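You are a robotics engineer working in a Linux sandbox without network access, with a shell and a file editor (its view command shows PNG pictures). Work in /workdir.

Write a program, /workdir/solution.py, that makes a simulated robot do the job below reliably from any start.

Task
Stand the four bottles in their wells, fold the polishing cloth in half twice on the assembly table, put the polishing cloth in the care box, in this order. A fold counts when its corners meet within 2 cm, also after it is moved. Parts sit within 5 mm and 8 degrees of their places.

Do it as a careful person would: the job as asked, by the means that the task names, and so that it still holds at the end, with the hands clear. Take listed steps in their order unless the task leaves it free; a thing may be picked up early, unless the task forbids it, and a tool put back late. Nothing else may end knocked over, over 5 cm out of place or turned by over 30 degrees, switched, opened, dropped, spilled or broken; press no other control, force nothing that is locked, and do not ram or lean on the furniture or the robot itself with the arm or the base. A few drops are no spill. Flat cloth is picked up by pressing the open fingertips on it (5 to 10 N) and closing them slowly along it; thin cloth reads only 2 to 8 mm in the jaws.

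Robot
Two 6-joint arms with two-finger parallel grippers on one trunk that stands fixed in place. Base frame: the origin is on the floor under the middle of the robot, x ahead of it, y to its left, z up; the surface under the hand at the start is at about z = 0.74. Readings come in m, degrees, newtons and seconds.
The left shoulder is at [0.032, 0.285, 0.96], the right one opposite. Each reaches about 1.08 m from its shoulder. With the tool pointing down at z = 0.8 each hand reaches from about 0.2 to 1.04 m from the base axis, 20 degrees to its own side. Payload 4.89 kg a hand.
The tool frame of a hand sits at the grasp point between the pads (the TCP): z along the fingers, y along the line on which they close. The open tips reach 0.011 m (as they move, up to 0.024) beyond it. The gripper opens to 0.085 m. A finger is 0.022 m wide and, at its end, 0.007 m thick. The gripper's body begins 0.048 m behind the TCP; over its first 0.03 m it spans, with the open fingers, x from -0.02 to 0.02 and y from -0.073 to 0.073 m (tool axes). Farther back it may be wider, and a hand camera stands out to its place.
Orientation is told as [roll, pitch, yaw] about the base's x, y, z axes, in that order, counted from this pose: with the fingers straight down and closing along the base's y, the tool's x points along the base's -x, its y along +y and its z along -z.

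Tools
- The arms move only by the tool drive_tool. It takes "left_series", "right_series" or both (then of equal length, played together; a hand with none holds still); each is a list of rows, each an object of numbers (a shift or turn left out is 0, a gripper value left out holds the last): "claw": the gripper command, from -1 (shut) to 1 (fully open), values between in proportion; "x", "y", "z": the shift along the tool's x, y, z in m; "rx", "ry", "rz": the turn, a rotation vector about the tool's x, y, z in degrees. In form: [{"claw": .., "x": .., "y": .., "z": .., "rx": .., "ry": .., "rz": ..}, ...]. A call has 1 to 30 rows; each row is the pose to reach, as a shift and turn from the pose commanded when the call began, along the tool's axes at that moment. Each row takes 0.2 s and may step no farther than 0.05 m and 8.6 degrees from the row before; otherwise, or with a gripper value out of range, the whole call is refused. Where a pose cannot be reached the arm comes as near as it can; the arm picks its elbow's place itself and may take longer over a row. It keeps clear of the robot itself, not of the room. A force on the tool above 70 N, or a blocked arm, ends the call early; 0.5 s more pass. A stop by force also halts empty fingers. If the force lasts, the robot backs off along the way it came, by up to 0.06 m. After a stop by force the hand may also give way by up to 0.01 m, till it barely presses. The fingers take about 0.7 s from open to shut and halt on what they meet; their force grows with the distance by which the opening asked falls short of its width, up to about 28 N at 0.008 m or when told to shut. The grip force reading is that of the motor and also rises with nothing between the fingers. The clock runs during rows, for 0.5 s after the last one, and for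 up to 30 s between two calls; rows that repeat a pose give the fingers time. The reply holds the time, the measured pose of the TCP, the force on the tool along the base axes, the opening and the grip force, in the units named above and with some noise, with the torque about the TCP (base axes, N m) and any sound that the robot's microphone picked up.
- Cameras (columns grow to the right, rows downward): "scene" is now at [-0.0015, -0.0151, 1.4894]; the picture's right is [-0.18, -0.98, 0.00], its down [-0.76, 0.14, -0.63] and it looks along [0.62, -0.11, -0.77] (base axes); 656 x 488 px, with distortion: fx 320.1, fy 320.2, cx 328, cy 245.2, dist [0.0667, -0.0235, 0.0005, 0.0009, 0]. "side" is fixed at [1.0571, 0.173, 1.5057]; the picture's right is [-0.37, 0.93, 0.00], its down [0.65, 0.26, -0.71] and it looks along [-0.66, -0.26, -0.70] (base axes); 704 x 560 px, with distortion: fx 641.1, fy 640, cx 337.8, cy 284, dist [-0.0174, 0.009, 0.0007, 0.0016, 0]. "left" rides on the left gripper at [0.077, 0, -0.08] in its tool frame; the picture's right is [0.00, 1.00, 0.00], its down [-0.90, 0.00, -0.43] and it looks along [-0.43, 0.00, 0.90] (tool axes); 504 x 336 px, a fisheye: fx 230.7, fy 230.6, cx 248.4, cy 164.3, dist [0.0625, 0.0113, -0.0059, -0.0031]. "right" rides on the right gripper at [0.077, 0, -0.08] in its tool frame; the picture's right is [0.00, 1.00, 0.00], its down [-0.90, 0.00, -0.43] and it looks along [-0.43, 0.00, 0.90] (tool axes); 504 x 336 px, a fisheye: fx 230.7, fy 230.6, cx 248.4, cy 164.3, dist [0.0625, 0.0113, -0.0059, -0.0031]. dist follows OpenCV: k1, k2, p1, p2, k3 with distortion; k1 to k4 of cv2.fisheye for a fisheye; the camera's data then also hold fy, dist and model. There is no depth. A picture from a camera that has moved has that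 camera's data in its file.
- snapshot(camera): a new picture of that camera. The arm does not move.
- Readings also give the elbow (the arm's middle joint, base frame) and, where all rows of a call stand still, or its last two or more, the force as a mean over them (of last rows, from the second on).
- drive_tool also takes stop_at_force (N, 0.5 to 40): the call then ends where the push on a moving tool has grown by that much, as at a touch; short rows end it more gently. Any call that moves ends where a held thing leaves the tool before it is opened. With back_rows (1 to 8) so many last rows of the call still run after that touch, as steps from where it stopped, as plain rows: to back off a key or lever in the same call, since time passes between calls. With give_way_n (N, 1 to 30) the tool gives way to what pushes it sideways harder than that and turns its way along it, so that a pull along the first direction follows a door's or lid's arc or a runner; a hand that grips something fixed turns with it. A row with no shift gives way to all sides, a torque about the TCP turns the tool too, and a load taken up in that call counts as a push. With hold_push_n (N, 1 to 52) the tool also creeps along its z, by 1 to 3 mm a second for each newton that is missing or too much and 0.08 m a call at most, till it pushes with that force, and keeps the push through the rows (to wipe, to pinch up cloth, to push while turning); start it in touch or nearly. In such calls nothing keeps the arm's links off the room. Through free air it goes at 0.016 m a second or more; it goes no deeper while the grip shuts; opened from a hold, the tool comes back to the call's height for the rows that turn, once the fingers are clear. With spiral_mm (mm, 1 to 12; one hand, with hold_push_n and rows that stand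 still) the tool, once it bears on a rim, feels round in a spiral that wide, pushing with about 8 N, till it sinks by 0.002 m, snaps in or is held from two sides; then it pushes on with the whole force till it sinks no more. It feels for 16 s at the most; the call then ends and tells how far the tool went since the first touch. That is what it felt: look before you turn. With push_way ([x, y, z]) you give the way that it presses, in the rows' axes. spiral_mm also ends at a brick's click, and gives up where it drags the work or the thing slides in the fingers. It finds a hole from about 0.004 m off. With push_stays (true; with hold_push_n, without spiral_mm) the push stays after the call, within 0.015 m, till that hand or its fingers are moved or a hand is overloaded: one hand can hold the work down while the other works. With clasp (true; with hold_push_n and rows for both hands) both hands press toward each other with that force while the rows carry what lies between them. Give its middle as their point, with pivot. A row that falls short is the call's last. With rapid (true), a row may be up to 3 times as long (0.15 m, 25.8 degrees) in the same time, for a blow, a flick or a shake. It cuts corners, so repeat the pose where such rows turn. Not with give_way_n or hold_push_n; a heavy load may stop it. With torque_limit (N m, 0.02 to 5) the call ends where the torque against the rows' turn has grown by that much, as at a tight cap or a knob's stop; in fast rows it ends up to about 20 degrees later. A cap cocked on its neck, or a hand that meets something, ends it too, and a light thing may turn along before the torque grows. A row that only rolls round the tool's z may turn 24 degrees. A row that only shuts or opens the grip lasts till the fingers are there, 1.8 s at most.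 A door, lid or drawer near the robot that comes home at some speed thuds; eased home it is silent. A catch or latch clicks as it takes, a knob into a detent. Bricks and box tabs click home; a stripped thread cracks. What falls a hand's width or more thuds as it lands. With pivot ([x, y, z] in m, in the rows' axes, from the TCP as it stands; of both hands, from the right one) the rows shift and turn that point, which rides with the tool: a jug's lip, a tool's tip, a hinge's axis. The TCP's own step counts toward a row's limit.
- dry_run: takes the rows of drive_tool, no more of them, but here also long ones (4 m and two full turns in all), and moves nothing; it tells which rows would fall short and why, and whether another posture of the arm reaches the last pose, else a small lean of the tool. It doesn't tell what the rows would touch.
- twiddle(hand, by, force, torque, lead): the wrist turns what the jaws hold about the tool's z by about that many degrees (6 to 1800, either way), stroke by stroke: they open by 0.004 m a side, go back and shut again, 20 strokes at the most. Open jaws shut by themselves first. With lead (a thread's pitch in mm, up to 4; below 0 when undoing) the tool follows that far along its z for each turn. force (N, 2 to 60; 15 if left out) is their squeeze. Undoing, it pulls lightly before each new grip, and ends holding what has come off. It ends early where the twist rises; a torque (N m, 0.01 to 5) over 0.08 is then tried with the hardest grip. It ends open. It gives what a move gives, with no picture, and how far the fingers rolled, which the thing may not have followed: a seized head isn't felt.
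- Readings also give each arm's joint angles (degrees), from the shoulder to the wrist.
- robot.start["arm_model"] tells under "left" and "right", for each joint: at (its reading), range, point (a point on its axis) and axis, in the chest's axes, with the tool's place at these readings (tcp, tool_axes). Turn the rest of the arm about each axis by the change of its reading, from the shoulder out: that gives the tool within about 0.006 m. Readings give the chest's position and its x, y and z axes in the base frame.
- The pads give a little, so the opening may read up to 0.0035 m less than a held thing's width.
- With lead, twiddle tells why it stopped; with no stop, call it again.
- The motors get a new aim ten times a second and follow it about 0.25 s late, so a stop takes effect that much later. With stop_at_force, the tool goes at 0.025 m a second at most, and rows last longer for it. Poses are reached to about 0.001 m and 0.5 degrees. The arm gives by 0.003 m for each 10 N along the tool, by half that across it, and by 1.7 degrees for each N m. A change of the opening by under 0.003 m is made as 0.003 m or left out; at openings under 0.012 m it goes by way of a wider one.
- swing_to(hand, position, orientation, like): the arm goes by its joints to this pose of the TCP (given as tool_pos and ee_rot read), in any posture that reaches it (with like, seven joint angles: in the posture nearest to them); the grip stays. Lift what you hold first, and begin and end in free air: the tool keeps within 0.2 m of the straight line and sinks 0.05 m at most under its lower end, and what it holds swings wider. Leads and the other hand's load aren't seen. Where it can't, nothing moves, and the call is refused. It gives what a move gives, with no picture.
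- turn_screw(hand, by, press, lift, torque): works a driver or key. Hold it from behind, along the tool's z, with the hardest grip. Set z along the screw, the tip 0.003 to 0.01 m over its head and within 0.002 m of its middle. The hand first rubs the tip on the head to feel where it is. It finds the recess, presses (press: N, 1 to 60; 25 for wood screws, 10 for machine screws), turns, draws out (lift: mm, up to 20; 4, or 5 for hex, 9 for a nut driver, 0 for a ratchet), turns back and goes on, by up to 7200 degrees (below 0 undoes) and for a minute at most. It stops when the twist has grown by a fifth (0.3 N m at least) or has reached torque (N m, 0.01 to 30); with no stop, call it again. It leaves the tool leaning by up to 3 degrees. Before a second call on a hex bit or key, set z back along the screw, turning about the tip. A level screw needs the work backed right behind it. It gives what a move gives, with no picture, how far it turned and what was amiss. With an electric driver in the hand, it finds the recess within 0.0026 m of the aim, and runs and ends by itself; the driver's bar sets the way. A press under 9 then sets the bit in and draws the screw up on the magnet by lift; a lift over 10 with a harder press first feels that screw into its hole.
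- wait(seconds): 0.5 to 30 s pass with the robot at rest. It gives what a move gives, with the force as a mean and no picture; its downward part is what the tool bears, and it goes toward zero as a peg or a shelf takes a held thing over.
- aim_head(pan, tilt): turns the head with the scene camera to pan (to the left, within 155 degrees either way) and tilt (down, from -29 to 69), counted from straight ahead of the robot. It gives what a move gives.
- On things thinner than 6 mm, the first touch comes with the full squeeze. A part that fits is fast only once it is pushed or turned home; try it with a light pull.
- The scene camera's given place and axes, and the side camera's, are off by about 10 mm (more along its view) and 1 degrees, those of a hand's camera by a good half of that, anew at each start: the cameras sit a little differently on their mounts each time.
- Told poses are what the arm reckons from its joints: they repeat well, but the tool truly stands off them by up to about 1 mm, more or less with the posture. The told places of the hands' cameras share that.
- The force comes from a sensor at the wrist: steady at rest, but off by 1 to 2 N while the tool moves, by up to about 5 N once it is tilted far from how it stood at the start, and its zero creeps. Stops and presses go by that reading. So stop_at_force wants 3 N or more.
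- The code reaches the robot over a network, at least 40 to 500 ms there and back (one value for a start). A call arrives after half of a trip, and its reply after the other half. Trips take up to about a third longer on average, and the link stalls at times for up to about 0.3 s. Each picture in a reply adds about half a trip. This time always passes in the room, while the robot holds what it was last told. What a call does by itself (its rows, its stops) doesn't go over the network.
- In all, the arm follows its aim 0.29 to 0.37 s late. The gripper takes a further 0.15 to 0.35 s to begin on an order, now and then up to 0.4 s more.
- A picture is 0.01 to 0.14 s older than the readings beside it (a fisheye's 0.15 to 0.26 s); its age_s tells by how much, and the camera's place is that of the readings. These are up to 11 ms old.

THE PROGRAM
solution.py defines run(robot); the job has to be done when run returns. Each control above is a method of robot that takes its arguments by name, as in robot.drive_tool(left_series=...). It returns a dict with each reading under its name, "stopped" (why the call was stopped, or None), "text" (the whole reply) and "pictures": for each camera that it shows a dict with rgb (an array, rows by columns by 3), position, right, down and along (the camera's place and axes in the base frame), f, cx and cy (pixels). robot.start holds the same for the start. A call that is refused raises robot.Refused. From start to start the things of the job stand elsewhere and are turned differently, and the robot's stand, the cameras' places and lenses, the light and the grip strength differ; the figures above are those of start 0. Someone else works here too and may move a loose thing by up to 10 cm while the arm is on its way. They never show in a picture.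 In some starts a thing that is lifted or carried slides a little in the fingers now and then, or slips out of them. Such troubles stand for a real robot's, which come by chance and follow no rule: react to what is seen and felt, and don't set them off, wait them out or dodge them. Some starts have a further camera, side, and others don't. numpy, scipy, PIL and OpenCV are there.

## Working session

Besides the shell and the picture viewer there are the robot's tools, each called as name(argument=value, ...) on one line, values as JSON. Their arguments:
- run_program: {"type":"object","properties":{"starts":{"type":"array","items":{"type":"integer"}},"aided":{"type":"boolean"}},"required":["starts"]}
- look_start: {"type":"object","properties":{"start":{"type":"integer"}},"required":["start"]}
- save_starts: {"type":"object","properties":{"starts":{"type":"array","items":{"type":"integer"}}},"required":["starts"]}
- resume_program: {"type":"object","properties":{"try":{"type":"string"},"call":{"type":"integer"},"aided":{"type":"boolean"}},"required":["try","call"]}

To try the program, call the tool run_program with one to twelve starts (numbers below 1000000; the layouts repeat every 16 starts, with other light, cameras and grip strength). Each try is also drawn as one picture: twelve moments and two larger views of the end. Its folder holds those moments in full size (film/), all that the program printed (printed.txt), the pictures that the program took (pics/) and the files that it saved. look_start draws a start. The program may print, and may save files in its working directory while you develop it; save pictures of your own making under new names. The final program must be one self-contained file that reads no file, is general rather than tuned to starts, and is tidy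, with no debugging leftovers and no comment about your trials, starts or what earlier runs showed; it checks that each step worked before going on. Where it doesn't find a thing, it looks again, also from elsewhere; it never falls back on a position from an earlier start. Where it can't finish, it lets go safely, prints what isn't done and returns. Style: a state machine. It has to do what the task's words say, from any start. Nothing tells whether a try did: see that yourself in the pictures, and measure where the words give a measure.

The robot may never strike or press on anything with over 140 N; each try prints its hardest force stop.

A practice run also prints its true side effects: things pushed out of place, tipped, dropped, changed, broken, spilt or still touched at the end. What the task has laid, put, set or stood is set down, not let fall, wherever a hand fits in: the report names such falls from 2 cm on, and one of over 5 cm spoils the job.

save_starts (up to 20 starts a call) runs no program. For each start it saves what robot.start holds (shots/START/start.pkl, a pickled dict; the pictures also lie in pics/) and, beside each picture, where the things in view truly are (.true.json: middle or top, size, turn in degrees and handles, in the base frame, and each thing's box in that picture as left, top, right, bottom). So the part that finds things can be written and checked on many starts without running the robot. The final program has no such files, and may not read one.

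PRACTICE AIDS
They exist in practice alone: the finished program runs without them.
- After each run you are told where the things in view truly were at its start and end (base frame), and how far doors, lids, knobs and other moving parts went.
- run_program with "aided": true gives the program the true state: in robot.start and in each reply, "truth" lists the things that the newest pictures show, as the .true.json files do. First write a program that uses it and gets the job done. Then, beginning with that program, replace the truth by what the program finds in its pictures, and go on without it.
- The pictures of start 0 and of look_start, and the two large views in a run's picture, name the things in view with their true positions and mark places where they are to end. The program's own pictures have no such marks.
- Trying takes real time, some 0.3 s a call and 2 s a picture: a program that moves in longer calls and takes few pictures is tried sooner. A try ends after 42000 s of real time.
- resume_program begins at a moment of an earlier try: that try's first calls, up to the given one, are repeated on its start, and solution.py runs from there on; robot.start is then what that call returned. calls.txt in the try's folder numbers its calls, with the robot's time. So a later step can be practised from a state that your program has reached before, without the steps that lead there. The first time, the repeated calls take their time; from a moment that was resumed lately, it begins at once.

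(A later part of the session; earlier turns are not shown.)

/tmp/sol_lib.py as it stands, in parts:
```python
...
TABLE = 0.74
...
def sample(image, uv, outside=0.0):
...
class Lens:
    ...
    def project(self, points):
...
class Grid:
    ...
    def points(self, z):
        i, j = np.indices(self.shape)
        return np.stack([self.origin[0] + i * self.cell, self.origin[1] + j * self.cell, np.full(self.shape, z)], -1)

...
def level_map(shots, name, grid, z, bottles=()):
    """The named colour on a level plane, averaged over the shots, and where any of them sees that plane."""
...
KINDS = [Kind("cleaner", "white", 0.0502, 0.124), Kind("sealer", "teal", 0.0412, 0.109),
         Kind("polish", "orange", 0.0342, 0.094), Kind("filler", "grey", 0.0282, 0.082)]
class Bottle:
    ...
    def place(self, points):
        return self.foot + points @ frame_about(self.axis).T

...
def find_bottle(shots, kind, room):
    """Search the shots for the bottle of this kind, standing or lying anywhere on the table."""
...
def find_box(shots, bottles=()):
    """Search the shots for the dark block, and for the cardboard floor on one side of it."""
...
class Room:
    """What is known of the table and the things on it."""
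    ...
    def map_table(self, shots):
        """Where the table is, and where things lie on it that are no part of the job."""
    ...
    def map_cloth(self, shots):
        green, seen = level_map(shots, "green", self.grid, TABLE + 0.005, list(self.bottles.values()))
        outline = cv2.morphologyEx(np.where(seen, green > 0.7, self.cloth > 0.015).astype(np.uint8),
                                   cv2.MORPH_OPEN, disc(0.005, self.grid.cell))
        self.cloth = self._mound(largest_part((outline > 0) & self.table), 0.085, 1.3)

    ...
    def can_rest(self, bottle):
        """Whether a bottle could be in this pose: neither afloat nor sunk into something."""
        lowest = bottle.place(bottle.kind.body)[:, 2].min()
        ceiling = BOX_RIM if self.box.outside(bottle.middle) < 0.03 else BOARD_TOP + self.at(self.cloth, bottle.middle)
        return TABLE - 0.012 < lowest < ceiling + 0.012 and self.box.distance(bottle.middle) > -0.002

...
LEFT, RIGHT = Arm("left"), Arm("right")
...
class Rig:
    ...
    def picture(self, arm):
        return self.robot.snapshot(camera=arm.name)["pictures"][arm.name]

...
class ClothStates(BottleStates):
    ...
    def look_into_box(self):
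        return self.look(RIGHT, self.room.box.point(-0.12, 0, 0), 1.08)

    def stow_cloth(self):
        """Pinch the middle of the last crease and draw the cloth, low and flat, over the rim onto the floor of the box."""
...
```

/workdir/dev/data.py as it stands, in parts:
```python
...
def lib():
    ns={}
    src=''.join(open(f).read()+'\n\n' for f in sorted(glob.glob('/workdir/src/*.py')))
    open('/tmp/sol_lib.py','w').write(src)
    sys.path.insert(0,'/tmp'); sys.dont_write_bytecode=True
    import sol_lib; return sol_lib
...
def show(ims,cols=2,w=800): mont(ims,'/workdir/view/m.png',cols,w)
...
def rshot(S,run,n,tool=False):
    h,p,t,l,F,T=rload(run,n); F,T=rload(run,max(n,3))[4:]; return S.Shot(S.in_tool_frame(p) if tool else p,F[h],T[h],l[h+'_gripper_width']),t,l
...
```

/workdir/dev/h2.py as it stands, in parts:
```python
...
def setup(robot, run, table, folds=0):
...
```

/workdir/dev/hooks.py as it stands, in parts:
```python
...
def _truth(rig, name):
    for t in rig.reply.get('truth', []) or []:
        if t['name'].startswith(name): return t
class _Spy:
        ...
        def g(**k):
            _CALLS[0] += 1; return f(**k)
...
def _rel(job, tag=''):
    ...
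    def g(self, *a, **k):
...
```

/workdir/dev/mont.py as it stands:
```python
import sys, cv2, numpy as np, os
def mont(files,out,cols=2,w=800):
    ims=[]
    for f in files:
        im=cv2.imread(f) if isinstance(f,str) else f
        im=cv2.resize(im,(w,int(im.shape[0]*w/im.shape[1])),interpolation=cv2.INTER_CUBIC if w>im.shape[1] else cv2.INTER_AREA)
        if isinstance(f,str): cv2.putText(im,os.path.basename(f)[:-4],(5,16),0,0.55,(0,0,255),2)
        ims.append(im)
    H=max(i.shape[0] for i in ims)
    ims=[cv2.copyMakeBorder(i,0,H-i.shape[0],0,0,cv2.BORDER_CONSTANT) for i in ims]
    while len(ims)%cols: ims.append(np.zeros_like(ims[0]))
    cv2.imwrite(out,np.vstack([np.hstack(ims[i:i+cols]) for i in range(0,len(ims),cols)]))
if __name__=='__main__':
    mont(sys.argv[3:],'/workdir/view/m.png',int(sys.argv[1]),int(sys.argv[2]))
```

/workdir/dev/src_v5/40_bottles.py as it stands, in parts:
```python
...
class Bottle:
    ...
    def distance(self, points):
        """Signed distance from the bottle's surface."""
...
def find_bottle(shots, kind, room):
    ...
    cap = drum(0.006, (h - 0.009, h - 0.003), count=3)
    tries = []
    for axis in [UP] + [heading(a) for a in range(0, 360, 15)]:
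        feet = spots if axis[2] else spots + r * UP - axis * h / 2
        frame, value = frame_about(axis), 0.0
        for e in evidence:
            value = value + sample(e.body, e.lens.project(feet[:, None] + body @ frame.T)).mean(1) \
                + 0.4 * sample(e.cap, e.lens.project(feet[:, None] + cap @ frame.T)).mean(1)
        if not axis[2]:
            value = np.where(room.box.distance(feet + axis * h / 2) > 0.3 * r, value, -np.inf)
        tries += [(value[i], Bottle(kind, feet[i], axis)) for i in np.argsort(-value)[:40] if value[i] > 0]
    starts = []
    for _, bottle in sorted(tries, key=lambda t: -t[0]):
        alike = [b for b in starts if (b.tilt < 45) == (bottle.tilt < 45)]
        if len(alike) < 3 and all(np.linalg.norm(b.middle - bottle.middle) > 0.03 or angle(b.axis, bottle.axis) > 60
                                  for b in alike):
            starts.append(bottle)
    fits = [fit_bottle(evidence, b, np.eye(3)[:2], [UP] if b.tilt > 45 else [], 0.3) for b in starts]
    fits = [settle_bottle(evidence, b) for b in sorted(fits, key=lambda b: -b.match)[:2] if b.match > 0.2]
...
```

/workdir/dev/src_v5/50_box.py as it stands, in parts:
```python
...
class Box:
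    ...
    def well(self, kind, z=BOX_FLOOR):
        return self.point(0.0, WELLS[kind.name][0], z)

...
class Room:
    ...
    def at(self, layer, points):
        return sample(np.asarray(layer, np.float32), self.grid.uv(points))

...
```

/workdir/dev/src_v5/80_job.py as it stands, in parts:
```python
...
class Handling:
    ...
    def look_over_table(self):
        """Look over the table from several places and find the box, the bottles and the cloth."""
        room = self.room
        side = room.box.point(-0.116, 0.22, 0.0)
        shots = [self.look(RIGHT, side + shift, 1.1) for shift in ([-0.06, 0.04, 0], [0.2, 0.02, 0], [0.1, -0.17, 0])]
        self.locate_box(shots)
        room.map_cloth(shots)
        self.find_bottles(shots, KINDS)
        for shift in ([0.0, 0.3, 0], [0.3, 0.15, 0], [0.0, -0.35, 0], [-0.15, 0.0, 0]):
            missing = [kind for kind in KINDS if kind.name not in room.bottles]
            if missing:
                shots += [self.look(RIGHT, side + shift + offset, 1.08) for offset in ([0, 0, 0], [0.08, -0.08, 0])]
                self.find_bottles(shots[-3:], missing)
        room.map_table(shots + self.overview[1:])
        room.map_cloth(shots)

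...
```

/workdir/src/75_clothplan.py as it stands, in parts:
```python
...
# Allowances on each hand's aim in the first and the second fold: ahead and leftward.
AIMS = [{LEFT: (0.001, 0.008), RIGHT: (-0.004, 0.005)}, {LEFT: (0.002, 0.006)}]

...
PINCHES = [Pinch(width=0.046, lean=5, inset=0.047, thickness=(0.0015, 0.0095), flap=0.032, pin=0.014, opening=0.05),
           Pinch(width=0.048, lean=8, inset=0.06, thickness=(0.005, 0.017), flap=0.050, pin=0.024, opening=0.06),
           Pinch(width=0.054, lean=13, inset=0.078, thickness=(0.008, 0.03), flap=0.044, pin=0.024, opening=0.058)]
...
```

View /workdir/view/m.png

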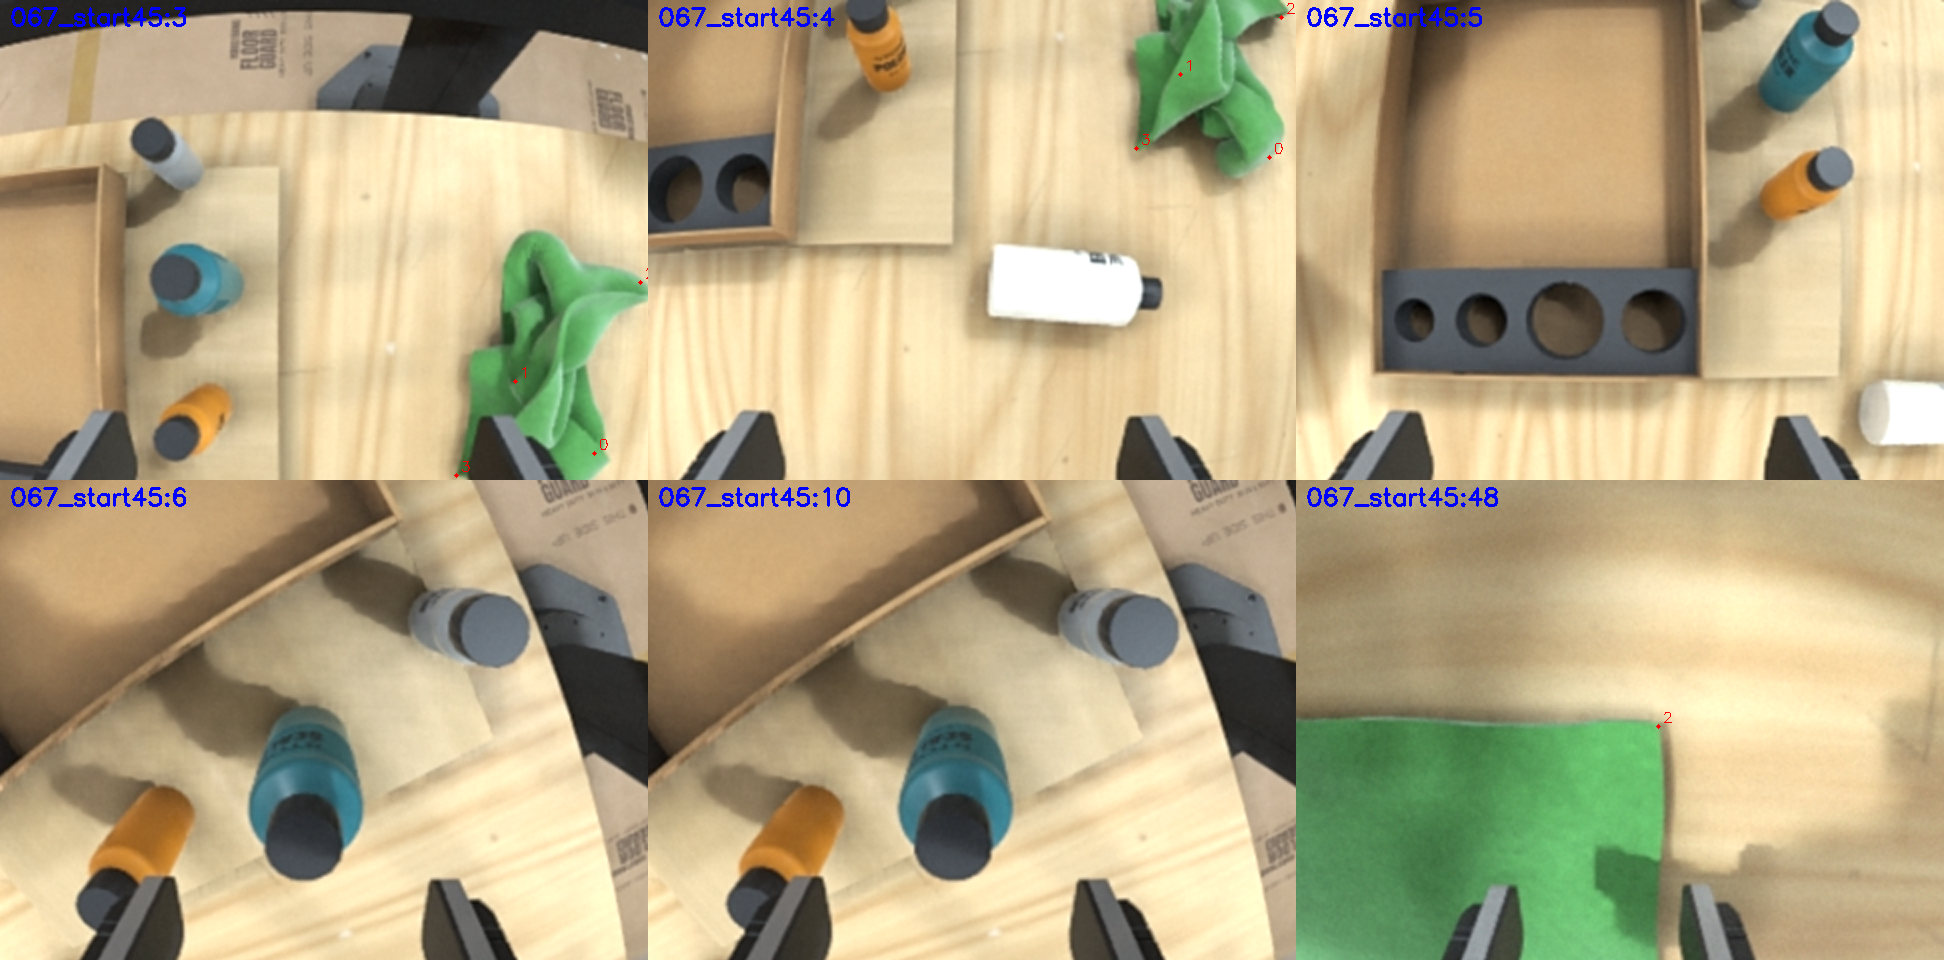

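```bash
cd /workdir && cat src/50_box.py | sed -n 95,190p; cat src/30_shot.py; cat dev/t_survey.py
```

```text
            out /= np.linalg.norm(out, axis=1)[:, None]
            offset, strength = find_edges(image, uv, out, span)
            seen += np.isfinite(sample(image, uv[:, None] + out[:, None] * [[-span - 1], [span + 1]], np.nan)).all(1).sum()
            good = strength > 0.3
            marks.append((shot.lens, rims[good], (uv + offset[:, None] * out)[good], out[good]))

        def misfit(y):
            return np.concatenate([((lens.project(placed(y, points)) - edge) * out).sum(1)
                                   for lens, points, edge, out in marks if len(points)] + [y / spread])

        fit = least_squares(misfit, x, loss="cauchy", f_scale=0.5, x_scale=spread, max_nfev=30)
        x, share = fit.x, (np.abs(fit.fun[:-4]) < 0.8).sum() / max(seen, 25)
    return Box(guess.origin + x[:3], guess.yaw + x[3]), share


def disc(radius, cell):
    size = 2 * int(round(radius / cell)) + 1
    return cv2.getStructuringElement(cv2.MORPH_ELLIPSE, (size, size))


def largest_part(mask):
    labels, count = ndimage.label(mask)
    return labels == 1 + np.argmax(np.bincount(labels.ravel())[1:]) if count else mask


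class Room:
    """What is known of the table and the things on it."""

    def __init__(self):
        self.grid = Grid((0.7, 0.0), (0.5, 0.85), 0.005)
        self.box, self.board, self.bottles = None, None, {}
        self.table = np.zeros(self.grid.shape, bool)
        self.clutter = np.zeros(self.grid.shape, np.float32)
        self.cloth = np.zeros(self.grid.shape, np.float32)

    def others(self, kind):
        return [bottle for bottle in self.bottles.values() if bottle.kind is not kind]

    def map_table(self, shots):
        """Where the table is, and where things lie on it that are no part of the job."""
        grid, bottles = self.grid, list(self.bottles.values())
        wood, seen = level_map(shots, "wood", grid, TABLE, bottles)
        bare = cv2.morphologyEx((cv2.blur(wood, (3, 3)) > 0.6).astype(np.uint8), cv2.MORPH_OPEN, disc(0.02, grid.cell))
        bare = largest_part((bare > 0) | (self.box.outside(grid.points(TABLE)) < 0))
        table = np.zeros(grid.shape, np.uint8)
        cv2.fillConvexPoly(table, cv2.convexHull(np.argwhere(bare)[:, ::-1].astype(np.int32)), 1)
        self.table |= table > 0
        familiar = sum(level_map(shots, name, grid, TABLE, bottles)[0] for name in ("brown", "green"))
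        strange = self.table & seen & (familiar < 0.3) & (self.box.outside(grid.points(TABLE)) > 0.02)
        strange = cv2.morphologyEx(strange.astype(np.uint8), cv2.MORPH_OPEN, disc(0.015, grid.cell))
        self.clutter = self._mound(strange > 0, 0.15, 2.5)

    def map_cloth(self, shots):
        green, seen = level_map(shots, "green", self.grid, TABLE + 0.005, list(self.bottles.values()))
        outline = cv2.morphologyEx(np.where(seen, green > 0.7, self.cloth > 0.015).astype(np.uint8),
                                   cv2.MORPH_OPEN, disc(0.005, self.grid.cell))
        self.cloth = self._mound(largest_part((outline > 0) & self.table), 0.085, 1.3)

    def cloth_middle(self):
        cells = np.argwhere(self.cloth > 0)
        return at(self.grid.xy(cells.mean(0)[::-1]), 0.0) if len(cells) * self.grid.cell ** 2 > 0.004 else None

    def _mound(self, outline, top, slope):
        inward = ndimage.distance_transform_edt(outline) * self.grid.cell
        return (np.minimum(0.012 + slope * inward, top) * outline).astype(np.float32)

    def support(self, points):
        """The height at which a place rests things; nan well off the table."""
        near = ndimage.maximum_filter(self.table, 5)
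        z = np.where(self.board.off_board(points) < 0, BOARD_TOP, TABLE)
        z = np.where(self.box.outside(points) < 0, BOX_FLOOR, z)
        reachable = np.linalg.norm((points - RIGHT.base)[..., :2], axis=-1) < 1.05
        return np.where((self.at(near, points) > 0.5) & reachable, z, np.nan)

    def can_rest(self, bottle):
        """Whether a bottle could be in this pose: neither afloat nor sunk into something."""
        lowest = bottle.place(bottle.kind.body)[:, 2].min()
        ceiling = BOX_RIM if self.box.outside(bottle.middle) < 0.03 else BOARD_TOP + self.at(self.cloth, bottle.middle)
        return TABLE - 0.012 < lowest < ceiling + 0.012 and self.box.distance(bottle.middle) > -0.002

    def at(self, layer, points):
        return sample(np.asarray(layer, np.float32), self.grid.uv(points))

    def over(self, layer, points):
        """How far the points are above a mound."""
        height = self.at(layer, points)
        return np.where(height > 0.004, 0.7 * (points[..., 2] - TABLE - height), 1.0)

    def distance(self, points, skip=None):
        """Signed distance from all that is hard, but for the table and the bottle of the kind skip."""
        parts = [corner_distance(self.board.off_board(points), points[..., 2] - BOARD_TOP),
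                 self.box.distance(points), self.over(self.clutter, points)]
        return np.minimum.reduce(parts + [bottle.distance(points) for bottle in self.others(skip)])
# ---------------------------------------------------------------- pictures and colours

def ramp(value, low, high):
    return np.clip((value - low) / (high - low), 0.0, 1.0)


def chroma(rgb):
    """Red and blue against green, as logarithms, and the brightness."""
    soft = cv2.GaussianBlur(rgb.astype(np.float32), (0, 0), 0.7) + 4
    return np.log(soft[..., 0] / soft[..., 1]), np.log(soft[..., 2] / soft[..., 1]), soft[..., 1]


def wood_tint(picture):
    """The commonest colour of the bright middle of a picture that looks down on the table."""
    red, blue, light = chroma(picture["rgb"])
    rows, cols = light.shape
    middle = (slice(rows // 5, rows), slice(cols // 8, -cols // 8))
    bright = light[middle] > np.percentile(light[middle], 55)
    values = np.stack([red[middle][bright], blue[middle][bright]], -1)
    tint = np.median(values, 0)
    for _ in range(5):
        tint = values[np.linalg.norm(values - tint, axis=1) < 0.06].mean(0)
    return tint


class Shot:
    """A hand camera's picture, sorted by colour; colours count from that of the table's wood."""

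    def __init__(self, picture, fix, tint, width):
        self.lens = Lens(picture, fix)
        self.rgb = picture["rgb"].astype(np.float32)
        red, blue, light = chroma(picture["rgb"])
        self.red, self.blue = red - np.float32(tint[0]), blue - np.float32(tint[1])
        rows, cols = np.indices(light.shape)
        off_axis = np.hypot(cols - self.lens.centre[0], rows - self.lens.centre[1]) / self.lens.focal[0]
        self.known = (~gripper_mask(picture, fix, width) & (off_axis < 1.12)).astype(np.float32)
        woody = (np.hypot(self.red - 0.03, self.blue + 0.02) < 0.1) & (self.known > 0)
        self.light = light / np.float32(np.percentile(light[woody], 88) if woody.sum() > 2000 else 160.0)
        self._maps = {}

    def colour(self, name):
        """How much each pixel looks like the named material, from 0 to 1."""
        if name not in self._maps:
            r, b, light = self.red, self.blue, self.light
            neutral = ramp(b, 0.05, 0.14) * ramp(r, -0.5, -0.36) * ramp(r + b, 0.3, 0.2)
            self._maps[name] = {
                "white": lambda: neutral * ramp(light, 0.38, 0.56),
                "grey": lambda: neutral * ramp(light, 0.28, 0.44) * ramp(light, 1.45, 1.25),
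                "glare": lambda: neutral * ramp(light, 1.05, 0.85),
                "black": lambda: ramp(b, 0.04, 0.16) * ramp(r, -0.5, -0.36) * ramp(r + b, 0.42, 0.28)
                * ramp(light, 0.62, 0.42),
                "teal": lambda: ramp(r, -0.26, -0.46) * ramp(b, 0.04, 0.16),
                "orange": lambda: ramp(r - b, 0.25, 0.45) * ramp(r, 0.04, 0.12),
                "green": lambda: ramp(r, -0.14, -0.38) * ramp(b, 0.12, 0.02),
                "slate": lambda: ramp(b, 0.12, 0.26) * ramp(r, -0.46, -0.34) * ramp(r, 0.0, -0.08)
                * ramp(light, 0.8, 0.6),
                "card": lambda: ramp(r - b, 0.06, 0.13) * ramp(r - b, 0.42, 0.3),
                "brown": lambda: ramp(np.abs(r - b - 0.06), 0.26, 0.2) * ramp(np.abs(r + b - 0.03), 0.17, 0.12),
                "wood": lambda: ramp(np.abs(r - b), 0.16, 0.11) * ramp(b, 0.12, 0.07)
                * ramp(np.abs(cv2.GaussianBlur(r + b, (0, 0), 2) + 0.02), 0.085, 0.055),
            }[name]().astype(np.float32)
        return self._maps[name]


def level_map(shots, name, grid, z, bottles=()):
    """The named colour on a level plane, averaged over the shots, and where any of them sees that plane."""
    points, value, seen = grid.points(z), 0.0, 0.0
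    for shot in shots:
        known = shot.known * ~silhouette_mask(shot.lens, bottles)
        layers = sample(np.dstack([shot.colour(name) * known, known]), shot.lens.project(points))
        value, seen = value + layers[..., 0], seen + layers[..., 1]
    return (value / np.maximum(seen, 1e-3)).astype(np.float32), seen > 0.5
import sys,time; sys.path.insert(0,'/workdir/dev')
from data import *
S=lib(); F=fixes(S)
def cases():
    for s in STARTS:
        yield str(s),[shot(S,F,s,n) for n in ('a_right','a_left')],[shot(S,F,s,n) for n in ('d_right','e_right','f_right')],alltruth(s)
    for r in sorted(os.listdir('/workdir/runs')):
        if os.path.exists(f'/workdir/runs/{r}/p005_right.pkl') and 'survey' in open(f'/workdir/runs/{r}/printed.txt').read()[:300] and r[:3]>'014':
            T={}
            for n in (5,4,3,2,1):
                for x in rload(r,n)[2] or []: T[x['name']]=x
            yield r,[rshot(S,r,n)[0] for n in (2,1)],[rshot(S,r,n)[0] for n in (3,4,5)],T
part=int(sys.argv[1])
for i,(name,ov,shots,T) in enumerate(cases()):
    if i%2!=part: continue
    room=S.Room(); room.box=room.board=S.find_box(ov); room.map_table(ov); room.map_cloth(shots); o=[]
    for k in S.KINDS:
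        b=S.find_bottle(shots,k,room); x=T.get(k.name+' bottle')
        if b is None: o.append(k.name+' NONE'); continue
        room.bottles[k.name]=b
        o.append('%s e%4.1f t%2.0f m%.2f'%(k.name[:3],np.linalg.norm(b.middle-x['centre'])*1000 if x else -1,b.tilt-(x['tilt'] if x else 0),b.match))
    print('%-12s'%name,' | '.join(o),flush=True)
```

```bash
cd /workdir && cat > dev/t_x.py <<'E'
import sys,time; sys.path.insert(0,'/workdir/dev')
from data import *
S=lib()
r='067_start45'
ov=[rshot(S,r,n)[0] for n in (2,1)]; shots=[rshot(S,r,n)[0] for n in (3,4,5)]
room=S.Room(); room.box=room.board=S.find_box(ov); room.map_table(ov); room.map_cloth(shots)
t0=room.table.copy()
for k in S.KINDS[:3]: room.bottles[k.name]=S.find_bottle(shots,k,room)
fb,sb=S.fit_bottle,S.settle_bottle
def f(e,g,*a,**k):
    b=fb(e,g,*a,**k); print('fit',g.middle,round(g.tilt),'->',b.middle,round(b.tilt),round(b.match,2)); return b
def s(e,g):
    b=sb(e,g); print('settle',b.middle,round(b.tilt),round(b.match,2),room.can_rest(b),[round(float(S.sample(x.known,x.lens.project(b.place(b.kind.body))).mean()),2) for x in e]); return b
S.fit_bottle,S.settle_bottle=f,s
S.find_bottle(shots,S.KINDS[3],room)
room.map_table(shots+ov[1:])
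for t in (t0,room.table):
    p=room.grid.points(0)[t]; print(p.min(0),p.max(0), [p[np.abs(p[:,1]-y)<0.01,0].min().round(3) for y in (-0.5,-0.3,-0.18,0,0.2)])
show([cv2.cvtColor((x*255).astype(np.uint8),8) for x in (t0,room.table,S.level_map(ov,'wood',room.grid,0.74)[0],S.level_map(shots,'wood',room.grid,0.74)[0])]+[s.rgb.astype(np.uint8)[...,::-1] for s in ov],3,600)
E
python3 dev/t_x.py
```

```text
fit [ 0.564 -0.538  0.797] 0 -> [ 0.5655 -0.541   0.797 ] 0 0.33
fit [ 0.564 -0.502  0.797] 0 -> [ 0.5655 -0.5215  0.797 ] 0 0.29
fit [ 0.564 -0.43   0.797] 0 -> [ 0.5685 -0.43    0.797 ] 0 0.34
fit [ 0.246  -0.184   0.7541] 90 -> [ 0.2355 -0.1825  0.7541] 90 0.66
fit [ 0.246  -0.154   0.7541] 90 -> [ 0.2355 -0.1825  0.7541] 90 0.66
fit [ 0.246  -0.184   0.7541] 90 -> [ 0.2355 -0.187   0.7541] 90 0.6
fit [ 0.2355 -0.1825  0.7541] 90 -> [ 0.2445 -0.1832  0.7743] 90 0.67
fit [ 0.2355 -0.1825  0.7541] 90 -> [ 0.2888 -0.1885  0.8546] 36 0.74
settle [ 0.2913 -0.1885  0.8549] 36 0.73 False [1.0, 0.0, 0.0]
fit [ 0.2355 -0.1825  0.7541] 90 -> [ 0.2453 -0.1832  0.7759] 90 0.67
fit [ 0.2355 -0.1825  0.7541] 90 -> [ 0.2805 -0.187   0.8396] 39 0.74
settle [ 0.2427 -0.1832  0.775 ] 90 0.66 True [1.0, 0.0, 0.0]
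[ 0.255 -0.85   0.   ] [1.045 0.395 0.   ] [np.float64(0.255), np.float64(0.255), np.float64(0.255), np.float64(0.255), np.float64(0.255)]
[ 0.255 -0.85   0.   ] [1.045 0.395 0.   ] [np.float64(0.255), np.float64(0.255), np.float64(0.255), np.float64(0.255), np.float64(0.255)]
```

View /workdir/view/m.png

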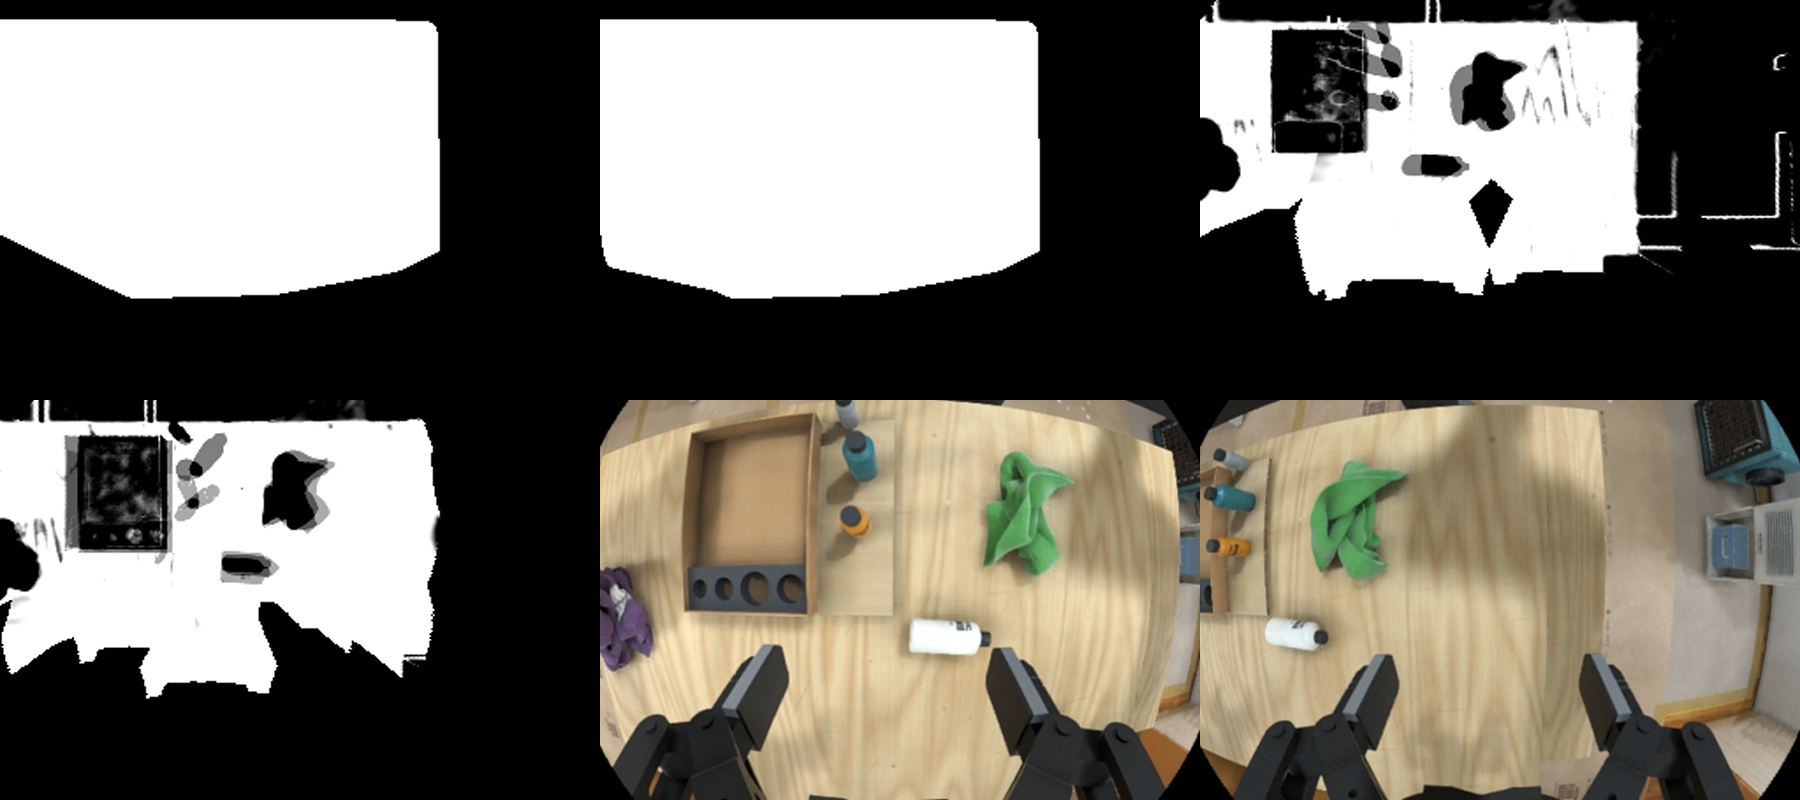

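```bash
cd /workdir && sed -n 1,62p src/50_box.py
```

```text
# ---------------------------------------------------------------- the care box and the room

BOARD_TOP, BOX_FLOOR, BLOCK_TOP, BOX_RIM = TABLE + 0.012, TABLE + 0.016, TABLE + 0.043, TABLE + 0.057
BOX_HALF_WIDTH = 0.112
# Each well's place along the block, from the block's middle, and its radius.
WELLS = {"filler": (-0.0857, 0.0154), "polish": (-0.0358, 0.0184),
         "cleaner": (0.0221, 0.0264), "sealer": (0.0821, 0.0219)}


class Box:
    """The care box. Its origin is the middle of the well block; x runs from the open floor toward the block."""

    def __init__(self, origin, yaw):
        self.origin, self.yaw, self.axes = at(origin, 0.0), yaw, turn(UP, yaw)

    def point(self, x, y, z):
        return self.origin + self.axes @ np.array([x, y, z])

    def local(self, points):
        return (points - self.origin) @ self.axes

    def well(self, kind, z=BOX_FLOOR):
        return self.point(0.0, WELLS[kind.name][0], z)

    @property
    def floor(self):
        return self.point(-0.152, 0.0, BOX_FLOOR)

    def outside(self, points):
        """Level distance from the box's outer walls; below zero inside."""
        q = self.local(points)
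        return corner_distance(np.abs(q[..., 0] + 0.116) - 0.155, np.abs(q[..., 1]) - 0.115)

    def off_board(self, points):
        """Level distance from the board that carries the box; below zero over it."""
        q = self.local(points)
        return corner_distance(np.abs(q[..., 0] + 0.116) - 0.16, np.abs(q[..., 1] - 0.055) - 0.18)

    def distance(self, points):
        q, side, z = self.local(points), self.outside(points), points[..., 2]
        return np.minimum.reduce([
            corner_distance(np.abs(side + 0.0015) - 0.0015, z - BOX_RIM), corner_distance(side, z - BOX_FLOOR),
            corner_distance(np.abs(q[..., 0]) - 0.036, np.abs(q[..., 1]) - BOX_HALF_WIDTH, z - BLOCK_TOP)])

    def holds(self, bottle):
        """Whether the bottle stands in its own well."""
        off = bottle.foot - self.well(bottle.kind)
        return bottle.tilt < 8 and np.hypot(*off[:2]) < 0.006 and abs(off[2]) < 0.009


def find_box(shots, bottles=()):
    """Search the shots for the dark block, and for the cardboard floor on one side of it."""
    grid = Grid((0.65, -0.2), (0.42, 0.6), 0.004)
    slate, seen = level_map(shots, "slate", grid, BLOCK_TOP, bottles)
    card, _ = level_map(shots, "card", grid, BOX_FLOOR, bottles)
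    dark = ((2 * slate - 1) * seen).astype(np.float32)
    offsets = Grid((0, 0), 0.14, grid.cell).points(0.0)
    floor = Grid((-0.152, 0), 0.09, 0.01).points(0.0)
    best, box = 0.45, None
    for yaw in range(-90, 90, 3):
        q = offsets @ turn(UP, yaw)
        edge = corner_distance(np.abs(q[..., 0]) - 0.036, np.abs(q[..., 1]) - BOX_HALF_WIDTH)
```

```bash
cd /workdir && cat > dev/ed.py <<'E'
def sub(p,a,b):
    s=open('/workdir/src/'+p).read(); assert s.count(a)==1,(p,a,s.count(a)); open('/workdir/src/'+p,'w').write(s.replace(a,b))
E
python3 - <<'E'
import sys; sys.path.insert(0,'dev')
from ed import sub
sub('40_bottles.py','''        if not axis[2]:
            value = np.where(room.box.distance(feet + axis * h / 2) > 0.3 * r, value, -np.inf)
''','''        fits_in = room.box.distance(feet + (0.02 if axis[2] else h / 2) * axis) > 0.3 * r
        if axis[2]:
            fits_in |= np.linalg.norm(feet - room.box.well(kind), axis=1) < 0.012
        value = np.where(fits_in, value, -np.inf)
''')
sub('50_box.py','''        """Whether a bottle could be in this pose: neither afloat nor sunk into something."""''','''        """Whether a bottle could be in this pose: over the table, and neither afloat nor sunk into something."""''')
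sub('50_box.py','''        return TABLE - 0.012 < lowest < ceiling + 0.012 and self.box.distance(bottle.middle) > -0.002
''','''        return (TABLE - 0.012 < lowest < ceiling + 0.012 and self.box.distance(bottle.middle) > -0.002
                and self.at(self.table, bottle.middle) > 0.5)
''')
sub('80_job.py','for shift in ([0.0, 0.3, 0], [0.3, 0.15, 0], [0.0, -0.35, 0], [-0.15, 0.0, 0]):','for shift in ([-0.15, 0.0, 0], [0.0, 0.3, 0], [0.3, 0.15, 0], [0.0, -0.35, 0]):')
E
(python3 dev/t_survey.py 0 > /tmp/s0.txt 2>&1 &  python3 dev/t_survey.py 1 > /tmp/s1.txt 2>&1; wait); cat /tmp/s0.txt /tmp/s1.txt
```

```text
17           cle e 2.9 t 0 m0.80 | sea e 3.6 t 0 m0.88 | pol e 1.5 t 0 m0.81 | fil e 2.0 t 0 m0.90
21           cle e 1.4 t 0 m0.88 | sea e 1.2 t 0 m0.82 | pol e 1.4 t 0 m0.85 | fil e 0.8 t 0 m0.83
23           cle e 1.0 t 0 m0.67 | sea e 1.1 t 0 m0.87 | pol e 0.6 t 0 m0.82 | fil e 1.6 t 0 m0.93
27           cle e 1.1 t 0 m0.93 | sea e 0.7 t 0 m0.74 | pol e 5.1 t 0 m0.78 | fil e 0.5 t 0 m0.66
29           cle e 1.7 t 0 m0.92 | sea e 0.6 t 0 m0.82 | pol e 0.3 t 0 m0.85 | fil e 1.0 t 0 m0.88
31           cle e 0.5 t 0 m0.87 | sea e 1.8 t 0 m0.85 | pol e 0.8 t 0 m0.89 | fil e 1.3 t 0 m0.91
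051_start33  cle e 2.2 t 0 m0.92 | sea e 3.1 t 0 m0.85 | pol e 2.3 t 0 m0.77 | fil e 2.6 t 0 m0.92
054_start37  cle e 1.3 t 0 m0.94 | sea e 1.8 t 0 m0.68 | pol e 2.6 t 0 m0.71 | fil e 2.0 t 0 m0.73
063_start60  cle e 1.0 t 0 m0.90 | sea e 1.9 t 0 m0.92 | pol e 1.3 t 0 m0.81 | fil e 1.6 t 0 m0.81
064_start42  cle e 0.9 t 0 m0.94 | sea e 1.3 t 0 m0.75 | pol e 1.0 t 0 m0.75 | fil e 2.1 t 0 m0.85
067_start38  cle e 1.0 t 0 m0.92 | sea e 4.1 t 0 m0.90 | pol e 1.4 t 0 m0.80 | fil e 2.2 t 0 m0.82
067_start58  cle e 2.2 t 0 m0.94 | sea e 1.6 t 0 m0.80 | pol e 1.4 t 0 m0.79 | fil e 1.9 t 0 m0.88
20           cle e 0.7 t 0 m0.75 | sea e 1.8 t 0 m0.86 | pol e 1.3 t 0 m0.84 | fil e 2.5 t 0 m0.90
22           cle e 1.1 t 0 m0.82 | sea e 2.9 t 0 m0.85 | pol e 0.8 t 0 m0.80 | fil e 1.2 t 0 m0.89
26           cle e 3.1 t 0 m0.67 | sea e 2.4 t 0 m0.83 | pol e 2.9 t 0 m0.79 | fil e 2.6 t 0 m0.92
28           cle e 0.3 t 0 m0.91 | sea e 1.4 t 0 m0.92 | pol e 0.4 t 0 m0.84 | fil e 4.6 t 0 m0.88
30           cle e 1.4 t 0 m0.94 | sea e 1.1 t 0 m0.82 | pol e 1.9 t 0 m0.86 | fil e 0.8 t 0 m0.92
015_start0   cle e 1.3 t 0 m0.81 | sea e 1.5 t 0 m0.75 | pol e 1.6 t 0 m0.78 | fil e 2.5 t 0 m0.73
054_start34  cle e 0.9 t 0 m0.81 | sea e 2.1 t 0 m0.80 | pol e 2.2 t 0 m0.69 | fil e 3.6 t 0 m0.71
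054_start44  cle e 2.3 t 0 m0.93 | sea e 1.8 t 0 m0.91 | pol e 1.5 t 0 m0.79 | fil e 1.1 t 0 m0.83
064_start35  cle e 2.9 t 0 m0.88 | sea e 1.8 t 0 m0.81 | pol e 1.9 t 0 m0.75 | fil e 2.8 t 0 m0.86
067_start36  cle e 1.8 t 0 m0.95 | sea e 0.9 t 0 m0.82 | pol e 1.3 t 0 m0.79 | fil e 0.9 t 0 m0.85
067_start45  cle e 1.8 t 0 m0.93 | sea e 0.9 t 0 m0.75 | pol e 0.9 t 0 m0.79 | fil e 2.4 t 0 m0.89
```

```bash
cd /workdir && sed -n '/first_fold/,$p' runs/067_start45/printed.txt | head -12 | cut -c1-200; cat dev/h2.py; ls dev/queue | tail -3; cat dev/queue/$(ls -t dev/queue | head -1)
```

```text
[ 1425 real, t 304.2, call 139, pic 47] first_fold 
    pinch call 145 pic 49 l(696 62 26)F(0.8 0.1 11.4)w15.2 r(700 -167 27)F(-0.9 0.6 8.9)w4.3 CLOTH (415 -226 3) (408 95 3) (712 99 15) (717 -202 9) open 0.94 top 0.759
  == fold0 max 0 CLOTH (415 -226 3) (408 95 3) (712 99 15) (717 -202 9) open 0.94 top 0.759
first_fold: the fingers have not all the layers of the cloth's edge
[ 1474 real, t 313.6, call 145, pic 49] recover 
[ 1474 real, t 313.6, call 145, pic 49] free_hands 
[ 1496 real, t 315.0, call 146, pic 49] put_cloth_down 
[ 1550 real, t 321.1, call 149, pic 49] find_cloth 
[ 1566 real, t 324.6, call 152, pic 51] inspect_cloth 
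    seen ('(417 -224) (722 -210) (723 106) (409 97)', array([305., 316., 314., 321.])) area 0.0975 CLOTH (415 -226 3) (408 95 3) (721 102 4) (719 -211 3) open 0.98 top 0.752
[ 1587 real, t 329.2, call 155, pic 53] first_fold 
    pinch call 161 pic 55 l(705 59 26)F(-1.0 -1.8 10.2)w4.7 r(706 -166 26)F(0.0 0.6 9.8)w4.7 CLOTH (420 -224 3) (420 98 3) (718 98 11) (719 -205 3) open 0.94 top 0.761


# ======== harness: resume from any run
import glob
def setup(robot, run, table, folds=0):
    job = Job(robot); rig, room = job.rig, job.room
    F, T = pickle.load(open(sorted(glob.glob('/workdir/runs/%s/p0*.pkl' % run))[5], 'rb'))[3:]
    for arm in SIDES: rig.fix[arm], rig.tint[arm] = F[arm.name], T[arm.name]
    rig.rest(); rig.told = {arm: rig.pose(arm) for arm in (LEFT, RIGHT)}
    if _truth(rig, 'polishing cloth') is None: rig.picture(LEFT)
    job.cloth_at = at(_truth(rig, 'polishing cloth')['centre'], 0)
    room.box = room.board = Box((table[0] - 0.074, table[1] - 0.195), 0.0); job.folds = folds
    P = room.grid.points(TABLE); room.table = (abs(P[..., 0] - table[0]) < 0.39) & (abs(P[..., 1] - table[1]) < 0.75)
    room.bottles = {k.name: Bottle(k, room.box.well(k), UP) for k in KINDS}
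    return job
def cl(job, tag, arms=None): print('  %-6s' % tag, 'pic %d' % _N[0], _hands(job.rig, arms or job.pinching), _cloth(job.rig)[6:-20])
def pics(job, tag, arms):
    for arm in arms: job.rig.picture(arm)
    cl(job, tag, arms)
def true_corners(job):
    C = np.array(_truth(job.rig, 'polishing cloth')['own_corners']) * [1, 1, 0]; m = C.mean(0)
    return np.array([C[np.argmax((C - m) @ d)] for d in ([-1, -1, 0], [1, -1, 0], [1, 1, 0], [-1, 1, 0])])
def _claim():
    import os
    for f in sorted(glob.glob('/workdir/dev/queue/*.q')):
        try: os.rename(f, f + '.done')
        except OSError: continue
        s = open(f + '.done').read(); print('QUEUE', os.path.basename(f), time.strftime('%H:%M:%S')); exec(s, globals()); return
    raise SystemExit('no queue')
def run(robot):
    _claim(); PROG(robot); print('END', time.strftime('%H:%M:%S'))
def fold1(robot, run, table, shift=0.0):
    job = setup(robot, run, table); job.corners = true_corners(job); PINCHES[0].inset += shift; job.first_fold(); return job
def steps(job, state, n):
    for _ in range(n): state = state()
    return state
def fold12(robot, run, table, shift=0.0):
    job = fold1(robot, run, table, shift); steps(job, job.inspect_cloth, 2); return job
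k2c.q.done
l1.q.done
m1.q.done
def show(r): print({k: r[k] for k in ('time_s','right_tool_pos','right_ee_rot','right_joint angles','right_force','right_gripper_width')}, r.get('stopped'))
def PROG(robot):
    show(robot.start); print(robot.start.get('text'))
    print(robot.dry_run(right_series=[{'claw': 1.0}])['text'])
    print(robot.dry_run(right_series=[{'z': -0.01}])['text'])
    show(robot.wait(seconds=0.5))
    r = robot.drive_tool(right_series=[{'x': 0.0}]); show(r); print(r['text'][:600])
    r = robot.drive_tool(right_series=[{'claw': 0.4}]); show(r); print(r['text'][:600])
    r = robot.drive_tool(right_series=[{'claw': 1.0}]); show(r); print(r['text'][:600])
```

```bash
cd /workdir && python3 - <<'E'
import sys; sys.path.insert(0,'dev')
from ed import sub
sub('75_clothplan.py',"RIGHT: (-0.004, 0.005)}","RIGHT: (-0.007, 0.005)}")
E
cat >> dev/h2.py <<'E'
def stow(robot, run, table, corners, split=True, square=True):
    job = setup(robot, run, table, 2); job.corners = np.array([at(c, 0) for c in corners]) / 1000
    carry = job.carry
    def c2(ways, **o):
        _rel(job, 'before')
        for w in ways[RIGHT]:
            carry({RIGHT: [w]}, **o)
            if _truth(job.rig, 'polishing cloth') is None: job.rig.picture(RIGHT)
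            _rel(job, 'leg')
    if split: job.carry = c2
    s = job.stow_cloth()
    if square: s(); job.look_into_box(); _rel(job, 'END')
    return job
C58 = [(465, -21), (629, -8), (632, 145), (472, 138)]
E
cat > dev/queue/n1.q <<'E'
def PROG(robot):
    PINCHES[2].inset = 0.1
    stow(robot, '067_start58', (0.76, -0.24), C58)
E
dev/build.sh dev/hooks.py dev/h2.py; sed -n 168,173p runs/067_start58/calls.txt
```

```text
2411 solution.py
168 345.7 s snapshot
169 349.7 s drive_tool
170 353.5 s drive_tool
171 353.8 s snapshot
172 357.8 s drive_tool
173 358.2 s snapshot
```

resume_program(try="067_start58", call=171, aided=true)

```text
start 58: the program ran to its end; ended at 395 s after 24 calls; force stops 0; side effects: none; picture: runs/068_start58/film.png
truly, at the start (base frame, m): sealer bottle middle [0.49, -0.268, 0.806], turned -116.0 degrees; cleaner bottle middle [0.829, -0.2, 0.765], turned -88.0 degrees; polish bottle middle [0.561, -0.127, 0.757], turned -1.0 degrees; filler bottle middle [0.434, -0.159, 0.754], turned 180.0 degrees; polishing cloth middle [0.625, -0.009, 0.765], its own corners [[0.7, 0.051, 0.744], [0.635, -0.032, 0.742], [0.55, 0.086, 0.744], [0.711, -0.079, 0.751]], 21% lying open; assembly table top [0.76, -0.24, 0.74], turned -90.0 degrees; care box top [0.534, -0.435, 0.756], turned -90.0 degrees; care box middle [0.57, -0.435, 0.774], turned -90.0 degrees; care kit board middle [0.57, -0.38, 0.746], turned -90.0 degrees; purple t-shirt middle [0.737, -0.808, 0.784], its own corners (two of the hem, then the upper outer ends) [[0.745, -0.902, 0.743], [0.719, -0.798, 0.742], [0.866, -0.889, 0.752], [0.678, -0.877, 0.741]], the middle of its top edge [0.769, -0.698, 0.745], 12% lying open
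truly, at the end (base frame, m): sealer bottle middle [0.687, -0.351, 0.81], turned -86.0 degrees; cleaner bottle middle [0.688, -0.412, 0.818], turned -143.0 degrees; polish bottle middle [0.688, -0.469, 0.803], turned -58.0 degrees; filler bottle middle [0.687, -0.519, 0.797], turned 99.0 degrees; polishing cloth middle [0.547, -0.417, 0.768], its own corners [[0.485, -0.326, 0.778], [0.494, -0.327, 0.759], [0.499, -0.325, 0.764], [0.498, -0.325, 0.77]], 27% lying open; assembly table top [0.76, -0.24, 0.74], turned -90.0 degrees; care box top [0.534, -0.435, 0.756], turned -90.0 degrees; care box middle [0.57, -0.435, 0.774], turned -90.0 degrees; care kit board middle [0.57, -0.38, 0.746], turned -90.0 degrees; purple t-shirt middle [0.737, -0.808, 0.784], its own corners (two of the hem, then the upper outer ends) [[0.745, -0.902, 0.743], [0.719, -0.798, 0.742], [0.866, -0.889, 0.752], [0.678, -0.877, 0.741]], the middle of its top edge [0.769, -0.698, 0.745], 12% lying open
en 0.16 top 0.857
    carry call 13 pic 1 r(562 -429 100)F(1.4 0.6 -1.0)w8.8 CLOTH (484 -333 38) (492 -337 19) (497 -331 24) (496 -329 31) open 0.19 top 0.847
  == leg c0-c1 [-8.  4. 19.] c3-c1 [ 4.  8. 12.] c2-c1 [5. 6. 5.] max 13 CLOTH (484 -333 38) (492 -337 19) (497 -331 24) (496 -329 31) open 0.19 top 0.847
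    carry call 14 pic 1 r(563 -463 83)F(0.7 1.1 -0.7)w8.8 CLOTH (487 -352 39) (493 -353 19) (498 -347 24) (497 -347 32) open 0.22 top 0.831
  == leg c0-c1 [-6.  1. 20.] c3-c1 [ 4.  6. 13.] c2-c1 [5. 6. 5.] max 12 CLOTH (487 -352 39) (493 -353 19) (498 -347 24) (497 -347 32) open 0.22 top 0.831
  == before c0-c1 [-6.  1. 20.] c3-c1 [ 4.  6. 13.] c2-c1 [5. 6. 5.] max 12 CLOTH (487 -352 39) (493 -353 19) (498 -347 24) (497 -347 32) open 0.22 top 0.831
    carry call 15 pic 1 r(563 -473 65)F(0.4 0.1 0.3)w8.8 CLOTH (488 -353 39) (493 -353 19) (498 -347 24) (497 -347 32) open 0.23 top 0.813
  == leg c0-c1 [-5.  0. 20.] c3-c1 [ 4.  6. 13.] c2-c1 [5. 6. 5.] max 12 CLOTH (488 -353 39) (493 -353 19) (498 -347 24) (497 -347 32) open 0.23 top 0.813
  ==  c0-c1 [-9. -3. 21.] c3-c1 [ 4.  6. 13.] c2-c1 [4. 6. 5.] max 16 CLOTH (484 -356 40) (493 -353 19) (497 -347 24) (497 -347 32) open 0.28 top 0.794
[ 1986 real, t 382.7, call 17, pic 1] square_cloth 
      sq r(607 -435 237)F(0.1 -0.9 0.6)w85.3 CLOTH (484 -356 40) (493 -353 19) (497 -347 24) (497 -347 32) open 0.28 top 0.794 [0.551, -0.441, 0.768] [0.534, -0.435, 0.756]
    rect [166. 170.] area 0.0263 outside -0.0205 True
  == box c0-c1 [-9. -3. 21.] c3-c1 [ 4.  6. 13.] c2-c1 [4. 6. 5.] max 16 CLOTH (484 -356 40) (493 -353 19) (497 -347 24) (497 -347 32) open 0.28 top 0.794
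      sq r(518 -380 89)F(0.5 0.2 0.0)w0.0 CLOTH (484 -356 40) (493 -353 19) (497 -347 24) (497 -347 32) open 0.28 top 0.794 [0.551, -0.441, 0.768] [0.534, -0.435, 0.756]
      sq r(518 -350 55)F(0.7 -2.0 3.2)w0.0 CLOTH (486 -328 36) (494 -328 18) (499 -325 24) (498 -325 30) open 0.27 top 0.792 [0.547, -0.416, 0.768] [0.534, -0.435, 0.756]
      sq r(518 -349 89)F(0.5 0.1 -0.1)w0.0 CLOTH (485 -326 38) (494 -327 19) (499 -325 24) (498 -325 30) open 0.27 top 0.793 [0.547, -0.417, 0.768] [0.534, -0.435, 0.756]
      sq r(607 -435 236)F(0.3 -0.3 0.5)w85.3 CLOTH (485 -326 38) (494 -327 19) (499 -325 24) (498 -325 30) open 0.27 top 0.793 [0.547, -0.417, 0.768] [0.534, -0.435, 0.756]
  == END c0-c1 [-9.  1. 19.] c3-c1 [ 4.  2. 11.] c2-c1 [5. 2. 5.] max 14 CLOTH (485 -326 38) (494 -327 19) (499 -325 24) (498 -325 30) open 0.27 top 0.793
END 01:45:16
```

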